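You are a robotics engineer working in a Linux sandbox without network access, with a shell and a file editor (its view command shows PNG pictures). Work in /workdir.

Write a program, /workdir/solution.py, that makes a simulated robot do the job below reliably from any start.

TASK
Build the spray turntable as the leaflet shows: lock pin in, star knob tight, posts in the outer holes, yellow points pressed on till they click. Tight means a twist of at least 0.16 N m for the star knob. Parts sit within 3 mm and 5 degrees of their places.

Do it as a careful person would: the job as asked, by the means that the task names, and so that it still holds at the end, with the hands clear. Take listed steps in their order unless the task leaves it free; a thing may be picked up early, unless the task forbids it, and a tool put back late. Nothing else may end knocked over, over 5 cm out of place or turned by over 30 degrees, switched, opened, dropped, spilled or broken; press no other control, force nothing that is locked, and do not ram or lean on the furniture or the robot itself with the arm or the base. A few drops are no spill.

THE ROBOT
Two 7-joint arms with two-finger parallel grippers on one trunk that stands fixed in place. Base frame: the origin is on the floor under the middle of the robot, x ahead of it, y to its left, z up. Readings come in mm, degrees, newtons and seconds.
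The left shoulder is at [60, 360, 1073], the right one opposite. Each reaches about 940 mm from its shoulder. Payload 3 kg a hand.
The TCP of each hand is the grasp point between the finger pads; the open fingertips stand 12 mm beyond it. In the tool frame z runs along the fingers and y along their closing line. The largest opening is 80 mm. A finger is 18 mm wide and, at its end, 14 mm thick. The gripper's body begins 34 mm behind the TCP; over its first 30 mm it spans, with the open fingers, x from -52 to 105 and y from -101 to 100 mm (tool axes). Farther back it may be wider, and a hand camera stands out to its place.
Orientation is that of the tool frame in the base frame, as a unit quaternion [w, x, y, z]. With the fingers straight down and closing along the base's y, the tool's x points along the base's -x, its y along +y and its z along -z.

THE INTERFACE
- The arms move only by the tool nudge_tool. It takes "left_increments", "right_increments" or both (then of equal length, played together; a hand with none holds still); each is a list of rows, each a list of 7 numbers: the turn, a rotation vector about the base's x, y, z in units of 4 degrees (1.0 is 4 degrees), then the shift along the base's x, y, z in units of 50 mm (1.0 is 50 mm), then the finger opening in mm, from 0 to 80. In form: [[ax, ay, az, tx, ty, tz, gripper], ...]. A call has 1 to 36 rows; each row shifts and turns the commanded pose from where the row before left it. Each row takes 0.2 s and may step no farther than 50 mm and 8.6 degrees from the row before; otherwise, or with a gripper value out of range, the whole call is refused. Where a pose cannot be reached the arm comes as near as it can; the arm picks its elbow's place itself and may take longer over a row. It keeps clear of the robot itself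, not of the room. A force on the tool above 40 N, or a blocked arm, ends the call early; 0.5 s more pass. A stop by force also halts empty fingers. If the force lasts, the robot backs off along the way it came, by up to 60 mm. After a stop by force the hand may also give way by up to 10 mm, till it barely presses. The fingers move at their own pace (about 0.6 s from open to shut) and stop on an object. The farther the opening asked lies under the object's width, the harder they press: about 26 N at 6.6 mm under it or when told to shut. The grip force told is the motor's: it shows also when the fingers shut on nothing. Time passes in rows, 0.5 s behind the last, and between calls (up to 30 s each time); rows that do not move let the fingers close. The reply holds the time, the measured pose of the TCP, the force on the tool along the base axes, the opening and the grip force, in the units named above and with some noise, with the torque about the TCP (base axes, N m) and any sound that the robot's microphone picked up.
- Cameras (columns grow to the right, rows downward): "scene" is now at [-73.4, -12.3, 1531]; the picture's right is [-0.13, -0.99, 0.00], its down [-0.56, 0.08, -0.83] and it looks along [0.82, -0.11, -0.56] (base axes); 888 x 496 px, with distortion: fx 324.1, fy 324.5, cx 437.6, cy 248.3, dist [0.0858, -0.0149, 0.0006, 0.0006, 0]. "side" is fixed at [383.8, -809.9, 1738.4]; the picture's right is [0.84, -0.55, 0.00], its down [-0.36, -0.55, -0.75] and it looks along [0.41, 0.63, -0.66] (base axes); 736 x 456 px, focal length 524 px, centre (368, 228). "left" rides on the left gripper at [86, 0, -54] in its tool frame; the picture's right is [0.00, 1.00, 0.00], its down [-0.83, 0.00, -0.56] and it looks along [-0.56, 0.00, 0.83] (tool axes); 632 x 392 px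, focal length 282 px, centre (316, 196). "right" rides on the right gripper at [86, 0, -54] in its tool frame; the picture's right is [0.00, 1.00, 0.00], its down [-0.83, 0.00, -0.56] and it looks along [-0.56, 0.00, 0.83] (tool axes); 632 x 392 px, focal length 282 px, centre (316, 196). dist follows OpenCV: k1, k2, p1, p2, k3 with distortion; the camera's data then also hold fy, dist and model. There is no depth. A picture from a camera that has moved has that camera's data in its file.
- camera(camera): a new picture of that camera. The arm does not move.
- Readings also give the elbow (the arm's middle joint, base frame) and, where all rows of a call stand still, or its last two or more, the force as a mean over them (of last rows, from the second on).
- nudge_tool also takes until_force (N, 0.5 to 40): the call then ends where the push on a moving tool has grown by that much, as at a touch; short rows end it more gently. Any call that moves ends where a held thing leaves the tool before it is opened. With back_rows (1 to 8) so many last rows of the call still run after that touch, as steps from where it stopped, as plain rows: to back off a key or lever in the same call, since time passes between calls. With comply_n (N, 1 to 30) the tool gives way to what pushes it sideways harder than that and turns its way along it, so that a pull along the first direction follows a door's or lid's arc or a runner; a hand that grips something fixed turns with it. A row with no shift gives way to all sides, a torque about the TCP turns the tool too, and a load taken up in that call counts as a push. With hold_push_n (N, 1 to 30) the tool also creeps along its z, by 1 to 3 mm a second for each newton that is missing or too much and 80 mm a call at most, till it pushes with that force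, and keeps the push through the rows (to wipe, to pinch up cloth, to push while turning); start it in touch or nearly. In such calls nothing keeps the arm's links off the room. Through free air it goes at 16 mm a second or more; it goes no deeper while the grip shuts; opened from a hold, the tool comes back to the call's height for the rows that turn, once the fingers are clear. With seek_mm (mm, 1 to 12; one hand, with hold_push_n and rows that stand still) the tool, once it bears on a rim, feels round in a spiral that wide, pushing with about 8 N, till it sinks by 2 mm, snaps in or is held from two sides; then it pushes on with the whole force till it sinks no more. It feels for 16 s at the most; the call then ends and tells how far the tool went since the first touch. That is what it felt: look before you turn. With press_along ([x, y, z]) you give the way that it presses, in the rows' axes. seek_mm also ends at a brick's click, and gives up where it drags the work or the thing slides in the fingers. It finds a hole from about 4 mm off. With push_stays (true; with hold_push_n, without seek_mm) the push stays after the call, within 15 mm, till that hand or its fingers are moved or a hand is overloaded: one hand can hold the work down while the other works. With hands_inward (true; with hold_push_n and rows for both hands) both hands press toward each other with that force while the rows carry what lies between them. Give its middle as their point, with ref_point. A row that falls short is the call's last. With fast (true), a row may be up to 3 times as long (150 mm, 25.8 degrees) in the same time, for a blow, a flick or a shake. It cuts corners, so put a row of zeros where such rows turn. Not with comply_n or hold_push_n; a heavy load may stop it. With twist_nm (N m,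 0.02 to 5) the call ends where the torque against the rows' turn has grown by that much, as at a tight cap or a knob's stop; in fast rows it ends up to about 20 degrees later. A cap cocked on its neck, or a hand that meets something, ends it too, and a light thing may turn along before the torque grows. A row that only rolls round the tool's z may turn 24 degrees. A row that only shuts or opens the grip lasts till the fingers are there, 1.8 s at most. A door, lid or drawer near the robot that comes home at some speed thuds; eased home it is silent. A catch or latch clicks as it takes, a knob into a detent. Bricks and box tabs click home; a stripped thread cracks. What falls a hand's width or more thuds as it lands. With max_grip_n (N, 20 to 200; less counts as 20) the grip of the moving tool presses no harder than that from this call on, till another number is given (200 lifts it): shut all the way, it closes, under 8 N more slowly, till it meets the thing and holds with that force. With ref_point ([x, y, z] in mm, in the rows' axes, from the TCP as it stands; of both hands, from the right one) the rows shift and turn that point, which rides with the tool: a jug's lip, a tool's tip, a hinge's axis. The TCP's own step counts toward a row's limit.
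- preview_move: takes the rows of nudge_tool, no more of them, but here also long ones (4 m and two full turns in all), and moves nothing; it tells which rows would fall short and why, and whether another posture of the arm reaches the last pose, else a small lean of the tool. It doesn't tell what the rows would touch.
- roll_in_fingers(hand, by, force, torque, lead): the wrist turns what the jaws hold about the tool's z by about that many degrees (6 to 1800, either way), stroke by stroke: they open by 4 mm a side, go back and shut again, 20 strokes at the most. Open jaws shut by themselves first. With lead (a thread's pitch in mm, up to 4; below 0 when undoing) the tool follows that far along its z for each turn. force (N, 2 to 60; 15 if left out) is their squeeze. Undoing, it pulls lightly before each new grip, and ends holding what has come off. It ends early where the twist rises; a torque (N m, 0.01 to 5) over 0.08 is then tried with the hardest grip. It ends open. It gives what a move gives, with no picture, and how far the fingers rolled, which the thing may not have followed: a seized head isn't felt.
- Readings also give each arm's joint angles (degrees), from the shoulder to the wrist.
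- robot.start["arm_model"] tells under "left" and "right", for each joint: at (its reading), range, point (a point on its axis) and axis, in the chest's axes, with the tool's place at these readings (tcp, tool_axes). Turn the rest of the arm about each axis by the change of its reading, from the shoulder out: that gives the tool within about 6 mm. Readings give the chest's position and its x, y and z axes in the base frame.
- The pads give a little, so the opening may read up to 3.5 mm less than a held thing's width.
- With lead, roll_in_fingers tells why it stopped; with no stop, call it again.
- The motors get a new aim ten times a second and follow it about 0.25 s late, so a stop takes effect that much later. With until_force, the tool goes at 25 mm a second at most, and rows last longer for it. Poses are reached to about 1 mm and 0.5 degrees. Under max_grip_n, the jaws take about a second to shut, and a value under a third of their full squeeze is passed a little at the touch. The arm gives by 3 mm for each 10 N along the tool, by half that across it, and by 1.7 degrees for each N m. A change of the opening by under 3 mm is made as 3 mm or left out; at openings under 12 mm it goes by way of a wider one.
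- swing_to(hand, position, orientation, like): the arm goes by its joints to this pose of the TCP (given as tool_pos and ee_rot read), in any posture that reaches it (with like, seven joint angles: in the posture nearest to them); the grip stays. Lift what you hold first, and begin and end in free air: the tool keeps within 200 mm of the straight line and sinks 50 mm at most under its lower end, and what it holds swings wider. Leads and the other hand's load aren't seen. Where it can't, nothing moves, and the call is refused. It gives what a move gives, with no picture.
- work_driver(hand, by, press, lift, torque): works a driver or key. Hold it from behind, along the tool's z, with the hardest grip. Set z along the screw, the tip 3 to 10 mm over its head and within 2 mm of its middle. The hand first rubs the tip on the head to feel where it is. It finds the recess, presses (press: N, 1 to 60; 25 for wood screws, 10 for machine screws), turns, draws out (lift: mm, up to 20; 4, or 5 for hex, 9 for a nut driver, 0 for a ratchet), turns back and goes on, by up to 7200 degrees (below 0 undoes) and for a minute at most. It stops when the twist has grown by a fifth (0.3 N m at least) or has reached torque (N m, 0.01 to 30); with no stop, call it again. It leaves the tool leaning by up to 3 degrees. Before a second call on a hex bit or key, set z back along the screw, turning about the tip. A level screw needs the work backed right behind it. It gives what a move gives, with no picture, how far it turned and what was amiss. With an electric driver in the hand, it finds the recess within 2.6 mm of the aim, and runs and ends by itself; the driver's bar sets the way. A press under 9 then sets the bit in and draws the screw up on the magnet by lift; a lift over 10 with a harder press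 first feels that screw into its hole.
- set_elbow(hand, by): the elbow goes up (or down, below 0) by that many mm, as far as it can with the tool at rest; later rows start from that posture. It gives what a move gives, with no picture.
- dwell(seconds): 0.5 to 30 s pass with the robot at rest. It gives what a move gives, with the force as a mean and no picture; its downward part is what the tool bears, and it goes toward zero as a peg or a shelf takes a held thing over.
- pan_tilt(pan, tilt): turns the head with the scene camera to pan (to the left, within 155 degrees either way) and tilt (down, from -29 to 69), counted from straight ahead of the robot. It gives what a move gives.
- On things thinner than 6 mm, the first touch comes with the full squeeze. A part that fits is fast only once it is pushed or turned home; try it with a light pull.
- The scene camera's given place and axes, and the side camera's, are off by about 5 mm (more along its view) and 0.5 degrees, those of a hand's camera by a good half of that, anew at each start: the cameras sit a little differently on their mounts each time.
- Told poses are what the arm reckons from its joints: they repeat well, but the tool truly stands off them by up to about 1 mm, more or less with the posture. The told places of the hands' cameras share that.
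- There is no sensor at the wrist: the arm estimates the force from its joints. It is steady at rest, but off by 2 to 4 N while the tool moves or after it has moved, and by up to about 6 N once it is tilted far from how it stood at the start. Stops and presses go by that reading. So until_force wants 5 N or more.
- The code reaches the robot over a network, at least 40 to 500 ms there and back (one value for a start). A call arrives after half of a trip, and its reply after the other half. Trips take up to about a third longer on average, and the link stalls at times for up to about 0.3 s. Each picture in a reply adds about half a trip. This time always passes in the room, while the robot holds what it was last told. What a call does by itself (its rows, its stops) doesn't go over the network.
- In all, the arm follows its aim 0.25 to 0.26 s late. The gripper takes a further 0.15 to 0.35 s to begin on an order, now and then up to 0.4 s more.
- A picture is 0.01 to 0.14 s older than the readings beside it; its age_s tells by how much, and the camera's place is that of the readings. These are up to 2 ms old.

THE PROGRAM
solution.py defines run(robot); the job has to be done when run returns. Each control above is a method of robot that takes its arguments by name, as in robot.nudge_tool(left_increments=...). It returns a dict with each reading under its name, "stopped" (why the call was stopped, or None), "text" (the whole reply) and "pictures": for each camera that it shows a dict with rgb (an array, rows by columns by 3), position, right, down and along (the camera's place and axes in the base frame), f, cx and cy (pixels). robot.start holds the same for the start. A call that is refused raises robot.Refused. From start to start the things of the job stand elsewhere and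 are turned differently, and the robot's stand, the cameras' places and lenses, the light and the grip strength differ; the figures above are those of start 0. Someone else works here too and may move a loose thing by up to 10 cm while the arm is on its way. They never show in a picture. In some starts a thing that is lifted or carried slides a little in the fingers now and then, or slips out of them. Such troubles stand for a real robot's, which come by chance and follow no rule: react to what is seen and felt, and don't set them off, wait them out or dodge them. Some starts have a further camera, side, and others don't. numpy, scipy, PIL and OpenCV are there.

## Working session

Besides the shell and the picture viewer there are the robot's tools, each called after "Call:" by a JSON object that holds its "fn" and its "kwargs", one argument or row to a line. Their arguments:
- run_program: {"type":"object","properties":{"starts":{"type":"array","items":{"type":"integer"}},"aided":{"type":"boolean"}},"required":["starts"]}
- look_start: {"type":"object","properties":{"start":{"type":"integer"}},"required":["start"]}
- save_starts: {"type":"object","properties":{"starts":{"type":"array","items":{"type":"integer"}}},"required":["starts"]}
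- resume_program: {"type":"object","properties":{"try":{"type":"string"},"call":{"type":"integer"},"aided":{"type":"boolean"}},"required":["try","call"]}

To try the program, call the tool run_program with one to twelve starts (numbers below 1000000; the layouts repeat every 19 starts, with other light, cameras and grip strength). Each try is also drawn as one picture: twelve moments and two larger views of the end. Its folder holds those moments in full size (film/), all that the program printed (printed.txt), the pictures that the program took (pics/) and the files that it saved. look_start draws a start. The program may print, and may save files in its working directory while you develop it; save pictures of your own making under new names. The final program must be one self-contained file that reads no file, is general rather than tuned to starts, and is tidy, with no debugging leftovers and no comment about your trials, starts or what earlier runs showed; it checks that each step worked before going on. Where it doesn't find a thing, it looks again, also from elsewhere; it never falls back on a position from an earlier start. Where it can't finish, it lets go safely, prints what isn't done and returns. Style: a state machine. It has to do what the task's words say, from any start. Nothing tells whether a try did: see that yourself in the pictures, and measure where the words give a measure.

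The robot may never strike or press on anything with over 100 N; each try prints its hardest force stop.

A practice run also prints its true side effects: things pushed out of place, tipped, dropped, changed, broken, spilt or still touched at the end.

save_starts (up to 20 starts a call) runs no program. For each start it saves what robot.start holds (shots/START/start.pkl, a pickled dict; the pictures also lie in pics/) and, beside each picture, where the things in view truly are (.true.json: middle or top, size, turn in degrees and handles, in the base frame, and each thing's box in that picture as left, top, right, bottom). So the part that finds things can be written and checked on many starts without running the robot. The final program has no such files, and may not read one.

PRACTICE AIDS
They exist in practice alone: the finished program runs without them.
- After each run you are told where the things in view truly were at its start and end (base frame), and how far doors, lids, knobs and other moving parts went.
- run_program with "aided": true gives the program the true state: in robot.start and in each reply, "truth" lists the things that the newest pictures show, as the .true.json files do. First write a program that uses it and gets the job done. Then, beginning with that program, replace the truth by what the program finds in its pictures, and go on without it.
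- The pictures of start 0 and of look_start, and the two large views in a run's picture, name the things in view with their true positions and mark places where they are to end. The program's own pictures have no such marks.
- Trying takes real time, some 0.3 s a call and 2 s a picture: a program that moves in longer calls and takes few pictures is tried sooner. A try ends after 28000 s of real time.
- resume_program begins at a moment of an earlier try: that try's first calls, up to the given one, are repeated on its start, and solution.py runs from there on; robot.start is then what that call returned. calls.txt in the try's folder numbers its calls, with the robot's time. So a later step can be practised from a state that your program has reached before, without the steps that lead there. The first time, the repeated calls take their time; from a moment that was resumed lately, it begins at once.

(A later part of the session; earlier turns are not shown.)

```bash
cd /workdir && ls && wc -l src/* && cat src/70_job.py
```

```text
dev
pics
runs
shots
solution.py
src
src_v1
src_v2
src_v3
src_v4
start0
   109 src/10_geometry.py
   156 src/20_shape.py
   266 src/30_kit.py
    41 src/35_hand.py
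   135 src/40_vision.py
   113 src/45_finding.py
   273 src/47_search.py
   137 src/50_room.py
   175 src/55_plan.py
   125 src/60_arm.py
   618 src/70_job.py
  2148 total
# ----------------------------------------------------------------------------
# The job, as a state machine: each state is a method that returns the next one
# ----------------------------------------------------------------------------

class GiveUp(Exception):
    """The job cannot be finished."""


class Job:
    MOST_TRIES, MOST_KNOCKS, MOST_TROUBLES = 14, 4, 40
    SEEN = 0.28

    def __init__(self, robot):
        self.robot = robot
        self.arms = [Arm(robot, "left"), Arm(robot, "right")]
        self.workers = []  # the arms whose cameras have seen the base
        self.parts, self.stands, self.steps = [], [], leaflet_steps(None)
        self.arm = self.base = None
        self.step = self.part = self.move = None
        self.held = None  # the held part's pose in the tool
        self.seat = self.goal = None  # as the hand's camera last showed them
        self.spot = None  # where trouble last arose
        self.grasps = []  # poses of the tool tried for this step
        self.surveys = self.inspections = self.troubles = self.knocks = self.presses = 0

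    def run(self):
        state = self.find_base
        while state:
            try:
                state = state()
            except (Trouble, self.robot.Refused) as trouble:
                print(f"{state.__name__}: {trouble}")
                self.troubles += 1
                if self.troubles > self.MOST_TROUBLES + 3:
                    break
                state = self.finish if self.troubles > self.MOST_TROUBLES or not self.arm else self.recover
            except GiveUp as reason:
                print(f"giving up: {reason}")
                state = self.finish
        left = [step.name for step in self.steps if step.part is None]
        print("not done: " + "; ".join(left) if left else "the turntable is built")

    # --- what is known of the bench ------------------------------------------

    def things(self, but=()):
        parts = [(part.kind.shape, part.pose) for part in self.parts if part not in but]
        return [(LEAFLET, self.base.pose)] + self.stands + parts

    def room(self, but=()):
        return Room(self.base.pose, self.things(but))

    def loose(self, kind):
        return [part for part in self.parts if part.kind is kind and part.host is None]

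    def missing(self, kind):
        return sum(step.kind is kind and step.part is None for step in self.steps) - len(self.loose(kind))

    def mount(self, step, part, place):
        """Counts a step as done; place is its seat as seen together with the part."""
        turned = 0 if part.kind.is_round else yaw_of(inverse(place) @ part.pose)
        part.host, part.local, step.part = step.host.part, step.home @ turn(z=turned), part
        self.grasps, self.presses = [], 0
        print(f"done: {step.name}")

    def unmount(self, step):
        """Counts a step, and those that rest on it, as not done."""
        for undone in [other for other in self.steps if other.host is step and other.part] + [step]:
            undone.part.local, undone.part.host, undone.part = undone.part.pose, None, None

    def is_screwed_on(self, part):
        return part is not None and part.kind is KNOB and any(step.threaded for step in self.steps)

    def sight_host(self, views, host, cargo=()):
        """The host's pose as these pictures show it, or None; its own turn is kept."""
        around = self.things([host, self.part]) + list(cargo)
        may_turn = host is not self.base and not host.kind.is_round
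        spread, starts = (1, 1, 0.1, 0.01, 0.01, may_turn + 0.01), grid(rz=(-1.5, 0, 1.5) if may_turn else (0,))
        pose, share = refine(views, host.kind.shape, host.pose, spread, around, starts=starts)
        if share < self.SEEN or gap(pose, host.pose) > 8:
            return None
        if may_turn:
            host.local = host.local @ turn(z=wrap(yaw_of(pose) - yaw_of(host.pose)))
        return pose

    def sight_held(self, view):
        """Updates the held part's pose in the tool; False if it is not seen there.

        A small shift along the line of sight alone is put down to blur.
        """
        shape, pose, around = self.part.kind.shape, view.tool @ self.held, self.things([self.part])
        found, share = refine([view], shape, pose, (0.5, 0.5, 0.5, 0.2, 1, 0.2), around, view.tool, (4,) + FINE)
        near, far = grid((-4, 0, 4), z=(-4, 0, 4), ry=(-8, 0, 8)), grid((-8, 0, 8), z=(-6, 0, 6), ry=range(-40, 41, 10))
        for starts, enough in ((near, 0.7), (far, 0.45)):
            if share < enough:
                slid = refine([view], shape, pose, (5, 0.5, 5, 0.5, 10, 0.5), around, view.tool, starts=starts)
                found, share = slid if slid[1] > max(1.15 * share, share + 0.08, 0.44) else (found, share)
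        ray, moved = unit(view.tool[:3, 3] - view.pose[:3, 3]), carry(found - pose, inverse(self.held)[:3, 3])
        if np.linalg.norm(np.cross(moved, ray)) < 1.5 and abs(moved @ ray) < 4:
            found = shift(*-(moved @ ray) * ray) @ found
        if share > self.SEEN:
            self.held = inverse(view.tool) @ found
        return share > self.SEEN

    def pushed_base(self, views):
        """The base's pose if the pictures show that it has been pushed, else None."""
        views = [view for view in views if view.inside(view.project(self.base.middle), 20)][-3:]
        built = [part for part in self.parts if part is self.base or part.host and part.kind is not PLATTER]
        shape = merged([(part.kind.shape, part.pose) for part in built], self.base.pose, edges=True)
        around, pose = self.things(built), self.base.pose
        best = pose, refine(views, shape, pose, (0.3, 0.3, 0.3, 0.01, 0.01, 0.1), around, pose, FINE)[1]
        far = range(-24, 25, 12) if best[1] < self.SEEN + 0.05 else (0,)
        for spread, yaws in ((0.01, (0,)), (4, (-4, 0, 4))):
            found = refine(views, shape, pose, LEVEL[:5] + (spread,), around, pose, (12,) + WIDE, grid(far, far, rz=yaws))
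            best = found if found[1] > max(best[1] + 0.05, self.SEEN) else best
        return None if alike(BASE, best[0], pose, 2, 1.5) else best[0]

    def planner_in_hand(self):
        """A planner for the held part, with the grip as it is now."""
        grip = Grip(inverse(self.held), self.move.grip.width)
        return Planner([self.arm], self.room([self.part]), self.part.kind, [grip])

    # --- ways of the arms ----------------------------------------------------

    def park(self, arm):
        spot = arm.reach.shoulder + (330, 0.2 * arm.reach.shoulder[1], 240)
        pose = shift(*spot) @ leaning(heading(spot - arm.reach.shoulder), (0, 0))
        if gap(arm.aim, pose) > 30 and self.base:
            arm.travel(self.room(), pose)
        elif gap(arm.aim, pose) > 30:
            arm.glide(raised(pose, max(arm.aim[2, 3] - pose[2, 3], 0)), 30.0)
        if arm.is_wound_up():
            arm.unwind()

    def look_at(self, arm, target, yaw, distance, opening=80):
        if arm.is_wound_up():
            self.park(arm)
        room = self.room()
        pose, _ = viewpoints(arm.reach, room, target, yaw, distance)
        arm.travel(room, pose, opening)
        arm.play([], still=1)
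        return arm.look()

    def look_around(self, target, yaws, distance):
        """Pictures of a point from these yaws, counted from the base's, by the arm that has it easiest."""
        self.use(min(self.workers, key=lambda arm: self.strain_of_look(arm, target, distance) - (arm is self.arm) / 2))
        return [self.look_at(self.arm, target, yaw_of(self.base.pose) + yaw, distance) for yaw in yaws]

    def strain_of_look(self, arm, target, distance):
        return viewpoints(arm.reach, self.room(), target, heading(target - arm.reach.shoulder), distance)[1]

    def use(self, arm):
        """Makes way for an arm."""
        if arm is not self.arm:
            self.park(self.arms[1 - self.arms.index(arm)])
            self.arm = arm
        if arm.is_wound_up():
            self.park(arm)

    # --- states: finding -----------------------------------------------------

    def find_base(self):
        def pictures():
            yield self.robot.start["pictures"]
            for arm in self.arms:
                self.park(arm)
            for pan, tilt in itertools.product((0, -40, 40, -80, 80), (35, 55)):
                self.robot.pan_tilt(pan=pan, tilt=tilt)
                yield self.robot.camera(camera="scene")["pictures"]

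        for some in pictures():
            pose = spot_base([View(picture) for picture in some.values()])
            if pose is not None:
                self.base = Part(BASE, pose)
                self.parts, self.steps = [self.base], leaflet_steps(self.base)
                return self.find_cameras
        raise GiveUp("the blue base is nowhere in view")

    def find_cameras(self):
        """Finds how the hands' cameras sit and where exactly the base is; an arm that is too far off stays parked."""
        for arm, sway in itertools.product(self.arms[::-1], (0, 20, -20)):
            target = carry(self.base.pose, 25 * UP)
            easiest = min(self.strain_of_look(other, target, 230) for other in self.arms)
            if arm.mount is not None or self.strain_of_look(arm, target, 230) > easiest + 2.5:
                continue
            self.use(arm)
            out = heading(target - arm.reach.shoulder) + sway
            plan = ((0, 320, 80), (65, 240, 80), (0, 230, 30), (-65, 240, 55))
            shots = [(self.look_at(arm, target, out + yaw, far, opening), arm.width) for yaw, far, opening in plan]
            mount, pose, share = calibrate(shots, self.base.pose)
            if share > self.SEEN + 0.05:
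                seen_before = any(other.mount is not None for other in self.arms)
                self.base.local, arm.mount = blend(pose, self.base.pose, 0.5 * seen_before), mount
            elif (pose := spot_base([view for view, _ in shots])) is not None:
                self.base.local = pose
        self.workers = [arm for arm in self.arms if arm.mount is not None]
        if not self.workers:
            raise GiveUp("the hands' cameras do not show the base")
        return self.survey

    def survey(self):
        """Looks for the loose parts: round the spot of the last trouble, and without one or often, all over."""
        sway = (0, 25, -25, 45, -45)[self.surveys % 5]
        self.surveys += 1
        spot, self.spot, self.part = self.spot, None, None
        views = [] if spot is None else self.look_around(spot, (sway / 2 - 55, sway / 2, sway / 2 + 55), 250)
        for side in (1, -1) if spot is None or self.step.tries % 4 == 3 else ():
            spots = [(50, 320, -20), (-30, 310, 0), (0, 230, 25)] + [(0, 70, -30), (-40, 70, 40)] * (self.surveys > 1)
            for x, y, yaw in spots:
                views += self.look_around(carry(self.base.pose, (x, y * side, 10)), [yaw * side + sway], 280)
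        if self.surveys > 1 and self.pushed_base(views) is not None:
            pose = self.pushed_base(self.look_around(self.base.middle, (-50, 0, 50), 270))
            self.base.local = self.base.pose if pose is None else pose
        self.recognise(views)
        lost = any(self.missing(kind) for kind in KINDS)
        return self.survey if lost and (spot is not None or self.surveys == 1) else self.choose

    def recognise(self, views):
        """Brings the list of loose parts up to date."""
        before = [part for part in self.parts if part is not self.base and part.host is None]
        search = Search(views, self.base.pose, self.things(before))
        for part in before:
            in_doubt = search.shows(part.middle) and not self.is_screwed_on(part)
            found = search.confirm(part.kind, part.pose) if in_doubt else Find(1.0, part.pose)
            if found:
                part.local = found.pose
                search.accept(part.kind, found)
            else:
                self.parts.remove(part)
        for kind in KINDS:
            for step in self.steps:
                if step.kind is kind and step.begun and step.part is None and step.host.part and self.missing(kind):
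                    self.note(kind, search.at_seat(kind, step.final))
            self.note(kind, search.find(kind, self.missing(kind)))

    def note(self, kind, finds):
        for found in finds:
            self.parts.append(Part(kind, found.pose))
            stand = raised(found.pose, -kind.raised)
            if found.on_stand and all(gap(stand, other) > 15 for _, other in self.stands):
                self.stands.append((kind.stand, stand))
            if kind is ROLLER and self.surveys == 1:
                self.stands.append((CHOCKS, shift(*found.pose[:2, 3], self.base.pose[2, 3])))

    def choose(self):
        """Takes the next step of the leaflet and plans a move for it; of like parts, one that fell goes first."""
        self.part = self.held = None
        self.step = first = next((step for step in self.steps if step.part is None), None)
        if first is None:
            return self.inspect
        first.tries, self.knocks = first.tries + 1, 0
        if first.tries > self.MOST_TRIES:
            raise GiveUp(f"{first.name} did not work in {self.MOST_TRIES} tries")
        steps = [step for step in self.steps if step.kind is first.kind and step.part is None]
        parts = self.loose(first.kind)
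        planners = {part: Planner(self.workers, self.room([part]), part.kind, tried=self.grasps) for part in parts}
        for step, part in itertools.product(steps, parts):
            to_secure = step.kind in (KNOB, CONE) and not step.secured
            if not to_secure and step.holds(part.pose, 2.5):
                self.mount(step, part, step.final)
                return self.choose
            if to_secure and step.holds(part.pose, 11):
                seat = planners[part].seat(step, np.inf, part.pose)
                self.step, self.part, self.move = step, part, planners[part].cheapest(seat, [seat])
                return self.approach if self.move.arm else self.survey
        fallen = [part for part in parts if self.has_fallen(part)]
        choices = [(fallen, steps), (parts, steps[:1]), (parts, steps[1:])]
        for (some, seats), limit in itertools.product(choices, (7, 14, 200)):
            for part in some if seats else ():
                move = planners[part].to_seat(part.pose, seats, limit)
                if move.arm:
                    self.step, self.part, self.move, limit = move.step or first, part, move, move.cost
            if self.part:
                return self.approach
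        self.part = parts[first.tries % len(parts)] if parts else None
< truncated lines 299-352 >
... cargo = carry(self.held, kind.shape.skin(10, 6))
        arm.glide(raised(arm.aim, 12), 4.0)
        arm.travel(self.room([self.part]), self.move.goal @ inverse(self.held), cargo=cargo)
        return self.align if self.move.step else self.set_down

    def align(self):
        """Sees the part in the fingers and its seat in one picture, and brings the one over the other."""
        arm, kind, step, move = self.arm, self.part.kind, self.step, self.move
        step.begun, view = True, arm.look()
        if not self.sight_held(view):
            arm.glide(raised(arm.aim, 35), still=2)
            view = arm.look()
            if not self.sight_held(view):
                raise Trouble(f"the {kind.name} is not seen in the fingers")
        for _ in range(4):
            slid = move.grip.pose @ self.held
            far, tilt = np.linalg.norm(slid[:3, 3]), np.linalg.norm(rotation_between(SAME, slid))
            if far > 4 or tilt > 6:
                planner = self.planner_in_hand()
                seat = planner.seat(step, np.inf)
                if np.isfinite(seat.costs[0, 0]):
                    move.grip, move.goal = planner.grips[0], seat.poses[0, 0]
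                    return self.carry
                if far > 8 or tilt > 12:
                    raise Trouble(f"the {kind.name} has slid too far in the fingers")
                self.held[:3, :3] = move.grip.pose[:3, :3].T
            relative, host = inverse(step.place) @ move.goal, None
            if kind is not PLATTER:
                host = self.sight_host([view], step.host.part, [(kind.shape, view.tool @ self.held)])
            if host is None and kind is CONE and self.knocks:
                self.unmount(step.host)
                raise Trouble("the post is not seen in its hole")
            self.seat = self.seat if host is None else host @ step.seat
            self.goal = self.seat @ relative
            over = raised(self.goal, self.seat[2, 3] + kind.lead + 6 - self.goal[2, 3]) @ inverse(self.held)
            if gap(arm.tool, over) < 3 and np.linalg.norm(rotation_between(arm.tool, over)) < 3:
                across = (0, -1.2, 1.2, -2.2, 2.2)[self.knocks] * unit(over[:3, 0] * (1, 1, 0))
                arm.settle(shift(*across) @ over)
                return self.line_up if kind is PIN else self.insert
            arm.settle(raised(over, 4), 0.7)
            view = arm.look()
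            self.sight_held(view)
        raise Trouble(f"the {kind.name} does not come to rest over its seat")

    def line_up(self):
        """Dips the pin into the platter's notch and draws that over the socket; the platter turns freely."""
        arm, platter = self.arm, next(part for part in self.parts if part.kind is PLATTER)
        around = self.things([platter, self.part]) + [(PIN.shape, arm.tool @ self.held)]
        seen, share = refine([arm.look()], PLATTER.shape, platter.pose, (1, 1, 0.1, 0.01, 0.01, 3), around,
                             starts=grid(rz=range(-44, 45, 4)))
        spindle, socket = self.base.pose[:3, 3], self.goal[:3, 3]
        off = wrap(yaw_of(seen) - yaw_of(self.base.pose), 180) * (share > self.SEEN)
        home, dip = self.goal @ inverse(self.held), 19

        def tool(angle, height):
            return shift(*carry(about(spindle, angle), socket) - socket + height * UP) @ home

        arm.settle(tool(off + (0, 1.5, -1.5, 3, -3)[self.knocks], PIN.lead + 6))
        for force in (8, 11):
            if not arm.lower(home[2, 3] + dip, force):
                break
        if arm.tool[2, 3] - home[2, 3] > dip + 3:
            arm.seek(5)
        short = arm.tool[2, 3] - home[2, 3]
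        if short > dip + 3:
            return self.miss(short)
        platter.local = turn(z=-wrap(yaw_of(platter.local), 180)) @ platter.local
        if short > dip - 6:
            arm.glide(raised(arm.aim, dip - short), 3.0)
            arm.play([tool(angle, dip) for angle in np.linspace(off, 0, int(abs(off) / 1.5) + 2)[1:]])
            arm.settle(tool(0, dip), 0.5)
        return self.insert

    def insert(self):
        """Lowers the part until it touches; where that is too early, feels for the way in."""
        arm, kind = self.arm, self.part.kind
        home = self.goal @ inverse(self.held)
        drop = self.goal[2, 3] - self.seat[2, 3]
        for force, beyond in ((8, 3), (13, 5)):
            arm.lower(home[2, 3] - beyond * (drop < 0.5), force)
            short = arm.tool[2, 3] - home[2, 3]
            if short < kind.slack or abs(short + drop - kind.lead) < 2.5:
                break
        if (short > kind.slack or kind.catches) and "snap" not in arm.sounds:
            arm.seek(4 + (self.knocks > 1) if short > kind.slack else 2)
        if kind is CONE and "snap" in arm.sounds:
            return self.click
        self.sight_held(arm.look())
        short = (arm.tool @ self.held)[2, 3] - self.goal[2, 3]
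        if short > kind.slack + 1 and short + drop > kind.drop + 1:
            return self.miss(short + drop)
        if kind.catches:
            arm.settle(raised(home, arm.tool[2, 3] - home[2, 3]), 0.6)
        return {KNOB: self.tighten, CONE: self.click}.get(kind, self.release)

    def miss(self, short):
        """Lifts a part that stopped short of its seat, for another try."""
        arm, kind = self.arm, self.part.kind
        print(f"the {kind.name} stopped {short:.1f} mm short of its seat")
        arm.glide(raised(arm.aim, max(kind.lead + 10 - short, 5)), 5.0)
        self.knocks += 1
        if self.knocks > self.MOST_KNOCKS:
            raise Trouble(f"the {kind.name} does not go home")
        return self.align

    def tighten(self):
        """Screws the knob down, stroke by stroke, until it resists with well over the twist asked for."""
        arm, room, width, start = self.arm, self.room([self.part]), self.move.grip.width, self.arm.tool
        spindle = (start @ self.held + self.seat)[:3, 3] / 2
        to_go = max(360 * (start @ self.held - self.step.final)[2, 3] / THREAD_PITCH, 0)
        angles = np.arange(-240, 121, 10)
        tools = np.array([about(spindle, angle) @ start for angle in angles])
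        costs = arm.reach.strain(tools, room) + crowding(room, tools, width + OPEN_BY - LET_GO_BY, LET_GO_BY)
        easy = costs < OUT_OF_REACH
        low = max([angle for angle in angles[~easy] if angle < 0], default=-250) + 10
        high = min([angle for angle in angles[~easy] if angle > 0], default=130) - 10
        high = max(high, 0) // STROKE * STROKE
        low = max(-STROKE * max(-low // STROKE, 1), high - 240)
        angle = turned = 0.0

        def way(first, last, step):
            sunk = raised(start, -0.8 * THREAD_PITCH / 360 * min(turned, to_go))
            along = np.linspace(first, last, math.ceil(abs(last - first) / step) + 1)[1:]
            return [about(spindle, a) @ sunk for a in along]

        for _ in range(120):
            stop = arm.play(way(angle, min(low, angle - 20), 6), still=1, twist_nm=0.35)
            reached = angle - 130 + wrap(heading(arm.tool[:3, 1]) - heading(start[:3, 1]) - angle + 130)
            turned += angle - reached
            loaded, on_tips = arm.reading("wrist_torque")[2], arm.width > 37.5
            arm.open(width + OPEN_BY)
            twisting = arm.reading("wrist_torque")[2] - loaded
            if stop and angle - reached < 25 and twisting > 0.28:
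                print(f"the knob holds against {twisting:.2f} N m")
                self.step.secured = self.step.threaded = turned > to_go - 900
                return self.release
            if turned > to_go + 1600:
                break
            lobes = reached + on_tips * STROKE / 2
            angle = lobes + (high + 10 - lobes) // STROKE * STROKE
            arm.aim = arm.tool  # or small errors of the many strokes would add up
            arm.play(way(reached, angle, 7.5), still=1)
            self.step.threaded = False
            arm.shut(width, leeway=3)
            self.step.threaded, self.part.local = turned > 540 or to_go < 1500, arm.tool @ self.held
        self.step.threaded = False
        raise Trouble("the knob does not get tight")

    def click(self):
        """Presses the point on until it snaps; one that stays silent under two firm presses was home before."""
        arm = self.arm
        arm.play([], still=2)
        rest = arm.reading("contact_force")[2]
        for _ in range(16):
            if "snap" in arm.sounds:
                break
            arm.glide(raised(arm.aim, -2), still=2)
            if arm.reading("contact_force")[2] - rest > 31:
                self.presses += 1
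                break
        arm.glide(arm.tool, 4.0)
        self.step.secured = "snap" in arm.sounds or self.presses > 1
        if "snap" not in arm.sounds:
            print("the point did not click")
        return self.release

    def set_down(self):
        arm = self.arm
        planned = self.held
        self.sight_held(arm.look())
        tool = self.move.goal @ inverse(self.held)
        if self.room([self.part]).lift(tool, hand_points(round(arm.width), 0, 3))[0] > 0:
            tool = self.move.goal @ inverse(planned)
        arm.settle(raised(tool, max(arm.aim[2, 3] - tool[2, 3], 14)), 0.6)
        for force in (7, 11):
            arm.lower(tool[2, 3] - 4, force)
            if arm.tool[2, 3] < tool[2, 3] + 4:
                break
        self.move.goal = arm.tool @ self.held
        return self.release

    def release(self):
        arm, part = self.arm, self.part
        part.local = self.move.goal
        if arm.load:
            arm.open(self.move.grip.width + LET_GO_BY)
        self.held = None
        arm.glide(raised(arm.aim, 15), 5.0)
        arm.glide(raised(arm.aim, LOOK_FROM - 20), still=2)
        if self.move.step:
            return self.verify
        self.spot = part.middle
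        return self.survey

    def verify(self):
        """Checks in a picture that the part sits in its seat."""
        part, step = self.part, self.step
        views = [self.arm.look()]
        host = self.sight_host(views, step.host.part, [(part.kind.shape, step.final)])
        place = step.final if host is None else host @ step.home
        around = [(shape, place @ inverse(step.final) @ pose) for shape, pose in self.things([part])]
        starts = grid(rz=range(-28, 29, 4) if part.kind in (KNOB, PLATTER) else (0,))
        pose, share = refine(views, part.kind.shape, place, (0.3, 0.3, 2, 1, 1, 3), around, place, starts=starts)
        part.local = step.final @ inverse(place) @ pose
        home = share > self.SEEN + 0.07 and step.holds(part.pose, 2.5) or self.is_screwed_on(part)
        if not home or part.kind in (KNOB, CONE) and not step.secured:
            self.parts.remove(part)
            raise Trouble(f"the {part.kind.name} is not seen to be home")
        self.mount(step, part, step.final)
        return self.choose

    # --- states: trouble and the end -------------------------------------------

    def recover(self):
        """Frees the hand after trouble, and has the bench looked at again."""
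        arm, part = self.arm, self.part
        on_thread = part is not None and part.kind is KNOB and self.held is not None and self.step.holds(
            arm.tool @ self.held, 9)
        if arm.load and not on_thread:
            return self.put_away
        if part is not None:
            self.spot = part.middle if self.held is None else arm.tool[:3, 3]
            self.spot = np.r_[self.spot[:2], self.base.pose[2, 3] + 20]
            if part in self.parts and not self.is_screwed_on(part):
                self.parts.remove(part)
        self.part = self.held = None
        if arm.opening == 0:
            arm.open(arm.width + LET_GO_BY)
        arm.glide(raised(arm.aim, 40), 6.0, until_force=15)
        return self.survey if self.workers else self.find_cameras

    def put_away(self):
        """Plans to lay a held part back or on the board; if the way to such a spot has just failed, right here."""
        arm, kind, move, planner = self.arm, self.part.kind, self.move, self.planner_in_hand()
        now, back = arm.tool @ self.held, self.grasps[-1] @ self.held
        as_it_is = shift(*-now[:3, 3]) @ now
        as_it_is = raised(as_it_is, -carry(as_it_is, kind.shape.corners())[:, 2].min())
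        if move.step is None:
            move.goal = shift(*now[:2, 3], self.base.pose[2, 3]) @ as_it_is
            return self.set_down
        as_it_was = alike(kind, back, self.part.pose, 6, 5) and not self.has_fallen(self.part)
        options = [(0, self.part.pose) if as_it_was else (OUT_OF_REACH + 20, back)]
        for penalty, rests in ((0, kind.rests[:1]), (8, [as_it_is]), (16, [raised(as_it_is, 6)])):
            for place in () if as_it_was else free_places(planner.room, kind, rests):
                station = planner.station(place, np.inf, LET_GO_BY)
                options.append((station.costs[0, 0] + penalty, station.poses[0, 0]))
        move.step, move.goal = None, min(options, key=lambda option: option[0])[1]
        return self.carry

    def drag(self):
        """Draws a part that no grasp suits into the open, under the tips of the shut fingers."""
        part, room = self.part, self.room()
        arm, start, end = Planner(self.workers, self.room([part]), part.kind).drag(part.pose)
        print(f"no grasp suits the {part.kind.name} as it lies")
        self.spot = part.middle
        self.parts.remove(part)
        if arm:
            self.use(arm)
            arm.travel(room, raised(start, 15), 0)
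            arm.settle(raised(start, 8), 0.7)
            arm.glide(raised(start, -4), 1.0, until_force=6)
            arm.glide(raised(end, arm.aim[2, 3] - end[2, 3] - 1.5), 3.0, until_force=15)
            arm.glide(raised(arm.aim, 30), 6.0)
        return self.survey

    def inspect(self):
        """Looks the finished turntable over; a part that is not in its seat is looked for and put on again."""
        self.inspections += 1
        views = self.look_around(carry(self.base.pose, 90 * UP), (-50, 0, 50), 290)
        for step in self.steps if self.inspections < 3 else ():
            if step.kind in (POST, CONE):
                pose, share = refine(views, step.kind.shape, step.final, (2, 2, 1, 1, 1, 1), self.things([step.part]))
                if share < self.SEEN or not alike(step.kind, pose, step.final, 5, 6):
                    print(f"{step.name}: it is not seen there any more")
                    self.unmount(step)
                    return self.survey
        return self.finish

    def finish(self):
        """Lets go of anything still held, on whatever lies under it, and draws the hands back."""
        for arm in self.arms:
            if arm.load:
                arm.load = 0.0
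                arm.glide(raised(arm.aim, self.base.pose[2, 3] - arm.aim[2, 3]), 3.0, until_force=8)
            if arm.opening == 0:
                arm.open(arm.width + LET_GO_BY)
            self.park(arm)


def run(robot):
    Job(robot).run()
```

```bash
cd /workdir && cat src/60_arm.py && cat dev/knob.sh dev/log.sh
```

```text
# ----------------------------------------------------------------------------
# An arm
# ----------------------------------------------------------------------------

class Trouble(Exception):
    """Something did not work; the text says what was seen or felt."""


def between(start, end, step, degrees=8.0):
    """The poses after start on the straight way to end."""
    length, angle = np.linalg.norm(end[:3, 3] - start[:3, 3]), np.linalg.norm(rotation_between(start, end))
    count = math.ceil(max(length / step, angle / degrees, 1e-6))
    return [blend(start, end, (i + 1) / count) for i in range(count)]


class Arm:
    def __init__(self, robot, name):
        self.robot, self.name, self.readings = robot, name, robot.start
        self.reach = Reach(robot.start["arm_model"][name], np.array(robot.start["chest position"], float))
        self.aim = self.tool
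        self.opening = min(80.0, self.width)
        self.mount = None
        self.load = 0.0  # the width of what is held
        self.sounds = ""  # what was heard since the fingers last shut

    def reading(self, key):
        return np.array(self.readings[f"{self.name}_{key}"], float)

    @property
    def tool(self):
        pose = shift(*self.reading("tool_pos"))
        pose[:3, :3] = Rotation.from_quat(np.roll(self.reading("ee_rot"), -1)).as_matrix()
        return pose

    @property
    def width(self):
        return float(self.reading("width"))

    def play(self, poses, still=0, **options):
        """Runs through the poses; returns why it stopped early, or None. Unasked stops are trouble."""
        poses = [self.aim, *poses]
        poses += poses[-1:] * still
        for first in range(0, len(poses) - 1, 36):
            some = poses[first:first + 37]
            rows = [np.r_[rotation_between(a, b) / 4, (b - a)[:3, 3] / 50, self.opening].tolist()
                    for a, b in zip(some, some[1:])]
            self.readings = self.robot.nudge_tool(**{f"{self.name}_increments": rows}, **options)
            stop = self.readings["stopped"]
            self.sounds += "".join(line for line in self.readings["text"].splitlines() if line.startswith("heard"))
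            self.aim = self.tool if stop or "hold_push_n" in options else some[-1]
            if self.load and (self.width < self.load - 6 or "left the tool" in (stop or "")):
                self.load = 0.0
                raise Trouble("the part has left the fingers")
            if stop and not options:
                raise Trouble(stop)
            if stop:
                return stop
        return None

    def glide(self, pose, step=15.0, still=0, **options):
        return self.play(between(self.aim, pose, step), still, **options)

    def settle(self, pose, tolerance=0.35):
        """Goes to a pose and takes out what the arm lags behind it."""
        self.glide(pose, still=1)
        for _ in range(4):
            miss, angle = pose[:3, 3] - self.tool[:3, 3], rotation_between(self.tool, pose)
            if np.linalg.norm(miss * (1, 1, 0.6)) < tolerance and np.linalg.norm(angle) < 0.6:
                return
            if np.linalg.norm(miss) > 20 or np.linalg.norm(angle) > 7:
                break
            self.aim = blend(pose, self.tool, 0.6 if np.linalg.norm(miss) < 3 else 1.0)
            self.play([pose], still=1)
        if np.linalg.norm(pose[:3, 3] - self.tool[:3, 3]) > 2:
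            self.aim = self.tool
            raise Trouble(f"the {self.name} arm did not reach its pose")

    def travel(self, room, end, opening=None, cargo=np.zeros((0, 3))):
        """Rises, and crosses to the lowest clear pose at or above the end."""
        openings = {round(self.width / 4) * 4, round((opening or self.width) / 4) * 4}
        points = np.vstack([hand_points(width, 8, 10) for width in openings] + [cargo])
        way = route(room, self.reach, self.aim, end, points)
        self.glide(way[0], 12.0)
        self.opening = self.opening if opening is None else opening
        way = list(way[:-1:2]) + [way[-1]]
        landing = [b[2, 3] < min(a[2, 3] - 8, way[-1][2, 3] + 50) for a, b in zip(way, way[1:])]
        self.play([pose for a, b, slowly in zip(way, way[1:], landing)
                   for pose in between(a, b, 13.0 if slowly else 36.0, 8.4)], still=1)
        if np.linalg.norm((self.tool - self.aim)[:3, 3]) > 4:
            self.settle(way[-1], 2.0)

    def lower(self, level, force):
        """Goes straight down to a height of the tool, or to a touch."""
        return self.glide(raised(self.aim, level - self.aim[2, 3]), 1.6, until_force=force)

    def seek(self, width):
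        """Presses down and feels round for a way in."""
        self.play([], still=3, hold_push_n=10, seek_mm=width, press_along=[0, 0, -1])

    def is_wound_up(self):
        return np.abs(self.reading("joint angles")[[0, 2, 4]]).max() > 115

    def unwind(self):
        """Takes the middle posture for the pose that the tool has; this needs free air."""
        self.readings = self.robot.swing_to(hand=self.name, position=self.reading("tool_pos").tolist(),
                                            orientation=self.reading("ee_rot").tolist(), like=[0, 0, 0, 90, 0, 90, 0])
        self.aim = self.tool

    def open(self, opening):
        self.opening, self.load = min(80.0, opening), 0.0
        self.play([], still=3)

    def shut(self, expected, leeway=0.0):
        """Grips; it is trouble if the fingers stop far from the expected width."""
        self.opening, self.sounds = 0.0, ""
        self.play([], still=4)
        if not expected - 4 - leeway < self.width < expected + 2.5 + leeway:
            raise Trouble(f"the fingers stopped at {self.width:.1f} mm, not at {expected:.0f}")
        self.load = self.width

    def look(self):
        view = View(self.robot.camera(camera=self.name)["pictures"][self.name], self.mount)
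        view.tool = view.told @ inverse(CAMERA)
        view.blind.add(fingers_shape(self.width - 1, tips=10), inverse(view.pose) @ view.tool, edges=False)
        return view
#!/bin/bash
awk '/== star knob/{f=1} /== post/{exit} f' runs/$1/log.txt | grep -v "^      pic\|sight_\|approach q\|verify q\|\] carry\|\] release\|^$" | sed -e "s/the commanded pose now lies.*got//; s/the commanded pose is now the measured one//; s/the force on the tool changed by as much as was asked/TOUCH/; s/it sank and bears again, or is held from two sides/SANK/; s/the torque grew by the amount asked/TWIST/; s/stopped in //; s/\['hold_push_n', 'seek_mm', 'press_along'\]/SEEK/; s/\['until_force'\]//; s/\['twist_nm'\]//; s/tool went since the first touch//; s/  */ /g" | awk '/stroke to/{printf "%s/%s ", substr($4,4), $6; s=1; next} {if(s)print ""; s=0; print substr($0,1,175)}' | head -${2:-20}
#!/bin/bash
# log.sh run [pattern-from] [lines] ; S=1 keeps the sight lines
F="^      pic\|stroke to\|^    base \[\|^$"; [ -z "$S" ] && F="$F\|sight_\|^      approach q\|^      verify q\|\] carry\|\] release\|\] verify"
awk -v p="${2:-.}" '$0~p{f=1} f' $(ls runs/$1/log.txt runs/$1/printed.txt 2>/dev/null | head -1) | grep -v "$F" | sed -e "s/the commanded pose now lies.*got//; s/the commanded pose is now the measured one//; s/the force on the tool changed by as much as was asked/TOUCH/; s/it sank and bears again, or is held from two sides/SANK/; s/the torque grew by the amount asked/TWIST/; s/stopped in //; s/\['hold_push_n', 'seek_mm', 'press_along'\]/SEEK/; s/\['until_force'\]//; s/tool went since the first touch//; s/ mounting True//; s/  */ /g" | cut -c1-190 | head -${3:-60}
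```

```bash
cd /workdir && sed -n 296,356p src/70_job.py; cat dev/tail.py dev/build.py
```

```text
        views, around = [arm.look()], self.things([part])
        if self.is_screwed_on(part):
            pose, _ = refine(views, KNOB.shape, part.pose, (0.5, 0.5, 1, 0.01, 0.01, 9), around, starts=KNOB.doubts)
        elif merged(around).hides(views[0].pose[:3, 3], carry(part.pose, part.kind.shape.skin(0, 5))).mean() > 0.6:
            pose = part.pose
        else:
            pose, share = refine(views, part.kind.shape, part.pose, LEVEL, around, starts=grid((-3, 0, 3), (-3, 0, 3)))
            if share < self.SEEN + 0.07:
                raise Trouble(f"the {part.kind.name} is not where it was")
        part.local = pose
        return self.grasp

    def grasp(self):
        arm, part = self.arm, self.part
        tool = part.pose @ self.move.grip.pose
        self.grasps.append(tool)
        arm.settle(raised(tool, arm.aim[2, 3] - tool[2, 3]), 0.7)
        for force in (9, 12):
            if not arm.glide(raised(tool, 0.5), 4.0, until_force=force):
                break
        if arm.tool[2, 3] - tool[2, 3] > 3.5:
            raise Trouble("the fingers met something on the way down")
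        arm.settle(raised(tool, max(arm.aim[2, 3] - tool[2, 3] - 0.5, 0)), 0.5)
        leeway, self.step.threaded = 3 * self.is_screwed_on(part), False
        arm.shut(self.move.grip.width, leeway)
        self.held = inverse(self.move.grip.pose)
        if part.kind in (KNOB, CONE) and self.step.holds(part.pose, 11):
            return self.tighten if part.kind is KNOB else self.click
        return self.carry

    def carry(self):
        arm, kind = self.arm, self.part.kind
        cargo = carry(self.held, kind.shape.skin(10, 6))
        arm.glide(raised(arm.aim, 12), 4.0)
        arm.travel(self.room([self.part]), self.move.goal @ inverse(self.held), cargo=cargo)
        return self.align if self.move.step else self.set_down

    def align(self):
        """Sees the part in the fingers and its seat in one picture, and brings the one over the other."""
        arm, kind, step, move = self.arm, self.part.kind, self.step, self.move
        step.begun, view = True, arm.look()
        if not self.sight_held(view):
            arm.glide(raised(arm.aim, 35), still=2)
            view = arm.look()
            if not self.sight_held(view):
                raise Trouble(f"the {kind.name} is not seen in the fingers")
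        for _ in range(4):
            slid = move.grip.pose @ self.held
            far, tilt = np.linalg.norm(slid[:3, 3]), np.linalg.norm(rotation_between(SAME, slid))
            if far > 4 or tilt > 6:
                planner = self.planner_in_hand()
                seat = planner.seat(step, np.inf)
                if np.isfinite(seat.costs[0, 0]):
                    move.grip, move.goal = planner.grips[0], seat.poses[0, 0]
                    return self.carry
                if far > 8 or tilt > 12:
                    raise Trouble(f"the {kind.name} has slid too far in the fingers")
                self.held[:3, :3] = move.grip.pose[:3, :3].T
            relative, host = inverse(step.place) @ move.goal, None
            if kind is not PLATTER:
                host = self.sight_host([view], step.host.part, [(kind.shape, view.tool @ self.held)])


# ======== development harness ========
import pickle, time as _time, os as _os
np.set_printoptions(precision=2, suppress=True, linewidth=200)
import builtins as _b
_LOG = open('log.txt', 'w')
def print(*a, **k):
    _b.print(*a, file=_LOG, flush=True)
    if a and isinstance(a[0], str) and not a[0].startswith((' ', '[', 'done')): _b.print(str(a[0])[:70])
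_open = Arm.open
def _op(self, o):
    t = self.reading('wrist_torque')[2]; _open(self, o)
    if getattr(self.robot, 'state', '') == 'tighten': print('  stroke to w%.1f z%.1f twist %.2f' % (self.width, self.tool[2, 3], self.reading('wrist_torque')[2] - t))
Arm.open = _op
DEBUG = []
_examine = Search.examine
def _ex(self, kind, spot, free):
    f = _examine(self, kind, spot, free); DEBUG.append((kind.name, spot, f)); return f
Search.examine = _ex
_KNOWN = ('time', 'left_', 'right_', 'chest', 'head pan', 'left joints', 'right joints', 'truth')
MOST_PICS = 250
Job.MOST_TROUBLES = 10
class _Spy:
    def __init__(s, robot): s.r = robot; s.start = robot.start; s.Refused = robot.Refused; s.n = 0; s.truth = robot.start.get('truth'); s.job = None; s.t = 0; s.pics = 0
    def __getattr__(s, name):
        f = getattr(s.r, name)
        def call(**kw):
            rep = f(**kw); s.n += 1
            s.t = rep.get('time', s.t)
            if rep.get('truth'): s.truth = rep['truth']
            if name == 'camera':
                p = dict(rep['pictures'][kw['camera']]); p['rgb'] = cv2.imencode('.png', p['rgb'])[1]
                j = s.job; a = j.arm
                pickle.dump({'pic': p, 'truth': rep.get('truth'), 'mount': a and a.mount, 'width': a and a.width, 'held': j.held, 'kind': j.part and j.part.kind.name, 'state': s.state, 'step': j.step and j.step.name,
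                             'parts': [(q.kind.name, q.pose) for q in j.parts], 'part': j.parts.index(j.part) if j.part in j.parts else None}, open('v%03d.pkl' % s.n, 'wb'))
                print('      pic', s.n); s.pics += 1
                if s.pics == MOST_PICS: raise GiveUp('dev: too many pictures')
            elif name != 'preview_move':
                extra = [l for l in rep['text'].split('\n') if l and not l.startswith(_KNOWN) and not l.startswith('stops so far')]
                for h in ('left', 'right'):
                    q = np.array(rep.get(h + '_joint angles', [0] * 7))
                    if (h + '_increments' in kw or kw.get('hand') == h) and (np.abs(q[[0, 2, 4]]).max() > 140 or name == 'swing_to'): print('      JOINTS #%d' % s.n, name, h, q.round())
                if extra:
                    h = 'left' if 'left_increments' in kw or kw.get('hand') == 'left' else 'right'
                    print('      #%d' % s.n, [k for k in kw if 'incr' not in k], [e[:170] for e in extra], rep[h + '_tool_pos'], rep[h + '_contact_force'])
            return rep
        return call
_NAMES = {'roller': 'nylon roller', 'bushing': 'bronze bushing', 'platter': 'platter', 'lock pin': 'lock pin', 'long arm': 'long arm', 'short arm': 'short arm', 'washer': 'thick washer', 'star knob': 'star knob', 'post': 'riser post', 'point': 'cone point'}
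def _err(spy, kind, pose):
    if not spy.truth: return ''
    c = carry(pose, kind.middle); T = [t for t in spy.truth if t['name'] == _NAMES.get(kind.name)]
    if not T: return 'err ?'
    t = min(T, key=lambda t: np.linalg.norm(c - t['centre']))
    return 'err %s tilt %s' % (c - t['centre'], t.get('tilt'))
def _vec(T): return np.r_[T[:3, 3], np.degrees(Rotation.from_matrix(T[:3, :3]).as_rotvec())]
def _wrap_state(name):
    f = getattr(Job, name)
    def g(self, *a, **k):
        spy = self.robot; spy.state = name; t0 = _time.process_time()
        if name in ('choose', 'survey'): _dump(self, name)
        old = list(self.parts)
        r = f(self, *a, **k)
        msg = ''
        if name == 'survey':
            msg = '\n' + '\n'.join('    %s %s lean %.0f %s' % (p.kind.name, carry(inverse(self.base.pose) @ p.pose, p.kind.middle), lean_of(p.pose), _err(spy, p.kind, p.pose)) for p in self.parts if p.host is None and p not in old)
            msg += '\n  SEARCH ' + '; '.join('%s %.2f' % (n, f.score) for n, _, f in DEBUG) + ' missing ' + str([k.name for k in KINDS if self.missing(k)]); DEBUG.clear()
            msg += '\n    base %s yaw %.2f ' % (self.base.pose[:3, 3], yaw_of(self.base.pose)) + ' '.join('%s %s' % (a.name, _vec(a.mount)) for a in self.arms if a.mount is not None)
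        if name == 'choose' and self.part is not None and r == self.approach:
            m = self.move; d = lambda T: 'yaw %.0f lean %.0f' % (yaw_and_lean(T)[0], np.linalg.norm(yaw_and_lean(T)[1]))
            msg = '== %s: %s cost %.1f grip %s %s -> %s mounting %s' % (self.step.name, m.arm.name, m.cost, m.grip.pose[:3, 3], d(m.source @ m.grip.pose), d(m.goal @ m.grip.pose), bool(m.step))
        if name == 'approach': msg = _err(spy, self.part.kind, self.part.pose)
        if name == 'grasp': msg = 'w %.1f gf %.0f q %s' % (self.arm.width, self.arm.reading('gripper_force'), self.arm.reading('joint angles').round())
        if name in ('align', 'insert') and self.held is not None:
            msg = 'inhand %s seat %s' % (_vec(self.held @ self.move.grip.pose), self.seat[:3, 3] - self.step.place[:3, 3])
            if name == 'insert': msg += ' at %s q %s' % ((self.arm.tool @ self.held)[:3, 3] - self.goal[:3, 3], self.arm.reading('joint angles').round())
        print('[%d t%.0f c%.1f] %s %s' % (spy.n, spy.t, _time.process_time() - t0, name, msg))
        return r
    g.__name__ = name
    setattr(Job, name, g)
for _n in STATES: _wrap_state(_n)
_refine = refine
def refine(views, shape, pose, spread, *a, **k):
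    r = _refine(views, shape, pose, spread, *a, **k)
    import sys
    who = sys._getframe(1).f_code.co_name
    if who in ('sight_host', 'sight_held', 'approach', 'verify', 'inspect'):
        D = r[0] @ inverse(pose); print('      %s q%.2f d %s r %s' % (who, r[1], r[0][:3, 3] - pose[:3, 3], _vec(D)[3:]))
    return r
def _dump(j, name):
    idx = lambda p: None if p is None else j.parts.index(p)
    pickle.dump({'parts': [(p.kind.name, p.local, idx(p.host)) for p in j.parts], 'steps': [idx(s.part) for s in j.steps], 'stands': [(next((k.name for k in KINDS if k.stand is s), None), p) for s, p in j.stands], 'flags': [(s.begun, s.threaded) for s in j.steps],
                 'arms': [(a.mount, 0) for a in j.arms], 'arm': j.arm and j.arms.index(j.arm), 'surveys': j.surveys, 'state': name, 'spot': j.spot, 'step': j.step and j.steps.index(j.step), 'secured': [s.secured for s in j.steps]}, open('%s%03d.pkl' % ('s' if name == 'choose' else 'u', j.robot.n), 'wb'))
def _load(j, f):
    d = pickle.load(open(f, 'rb')); K = {k.name: k for k in KINDS + (BASE,)}
    j.parts = [Part(K[n], l) for n, l, _ in d['parts']]
    for p, (_, _, h) in zip(j.parts, d['parts']): p.host = None if h is None else j.parts[h]
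    j.base = j.parts[0]; j.steps = leaflet_steps(j.base)
    for s, i in zip(j.steps, d['steps']): s.part = None if i is None else j.parts[i]
    j.stands = [(K[n].stand if n else CHOCKS, p) for n, p in d['stands']]
    for a, (m, fee) in zip(j.arms, d['arms']): a.mount = m
    j.workers = [a for a in j.arms if a.mount is not None]
    for s, f in zip(j.steps, d.get('flags', ())): s.begun, s.threaded = f
    j.arm = None if d['arm'] is None else j.arms[d['arm']]; j.surveys = d['surveys']; j.spot = d.get('spot'); j.step = None if d.get('step') is None else j.steps[d['step']]
    for s, c in zip(j.steps, d.get('secured', ())): s.secured = c
    if j.step: j.step.begun = True
    return d.get('state', 'choose')
def run(robot):
    spy = _Spy(robot)
    if RESUME and 'arm_model' not in robot.start:
        robot.start['arm_model'] = pickle.load(open('/workdir/shots/0/start.pkl', 'rb'))['arm_model']
    job = Job(spy); spy.job = job
    if RESUME:
        job.find_base = getattr(job, _load(job, RESUME)); spy.n = int(_os.path.basename(RESUME)[1:-4])
    import io, contextlib
    job.run()
import sys,glob
# build.py final | dev [resume.pkl] [extra.py]
src='\n\n'.join(open(f).read().rstrip('\n')+'\n' for f in sorted(glob.glob('/workdir/src/*.py')))
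if sys.argv[1]=='dev':
    res=[a for a in sys.argv[2:] if a.endswith('.pkl')]
    src+="\nRESUME=%r\nSTATES=[n for n in 'find_base find_cameras survey choose approach grasp carry align line_up insert tighten click set_down release verify inspect recover put_away drag finish'.split() if hasattr(Job,n)]\n"%('/workdir/'+res[0] if res else None)
    src+=open('/workdir/dev/tail.py').read()
    for a in sys.argv[2:]:
        if a.endswith('.py'): src+='\n'+open(a).read()
open('/workdir/solution.py','w').write(src); compile(src,'solution.py','exec'); print(len(src.splitlines()),'lines')
```

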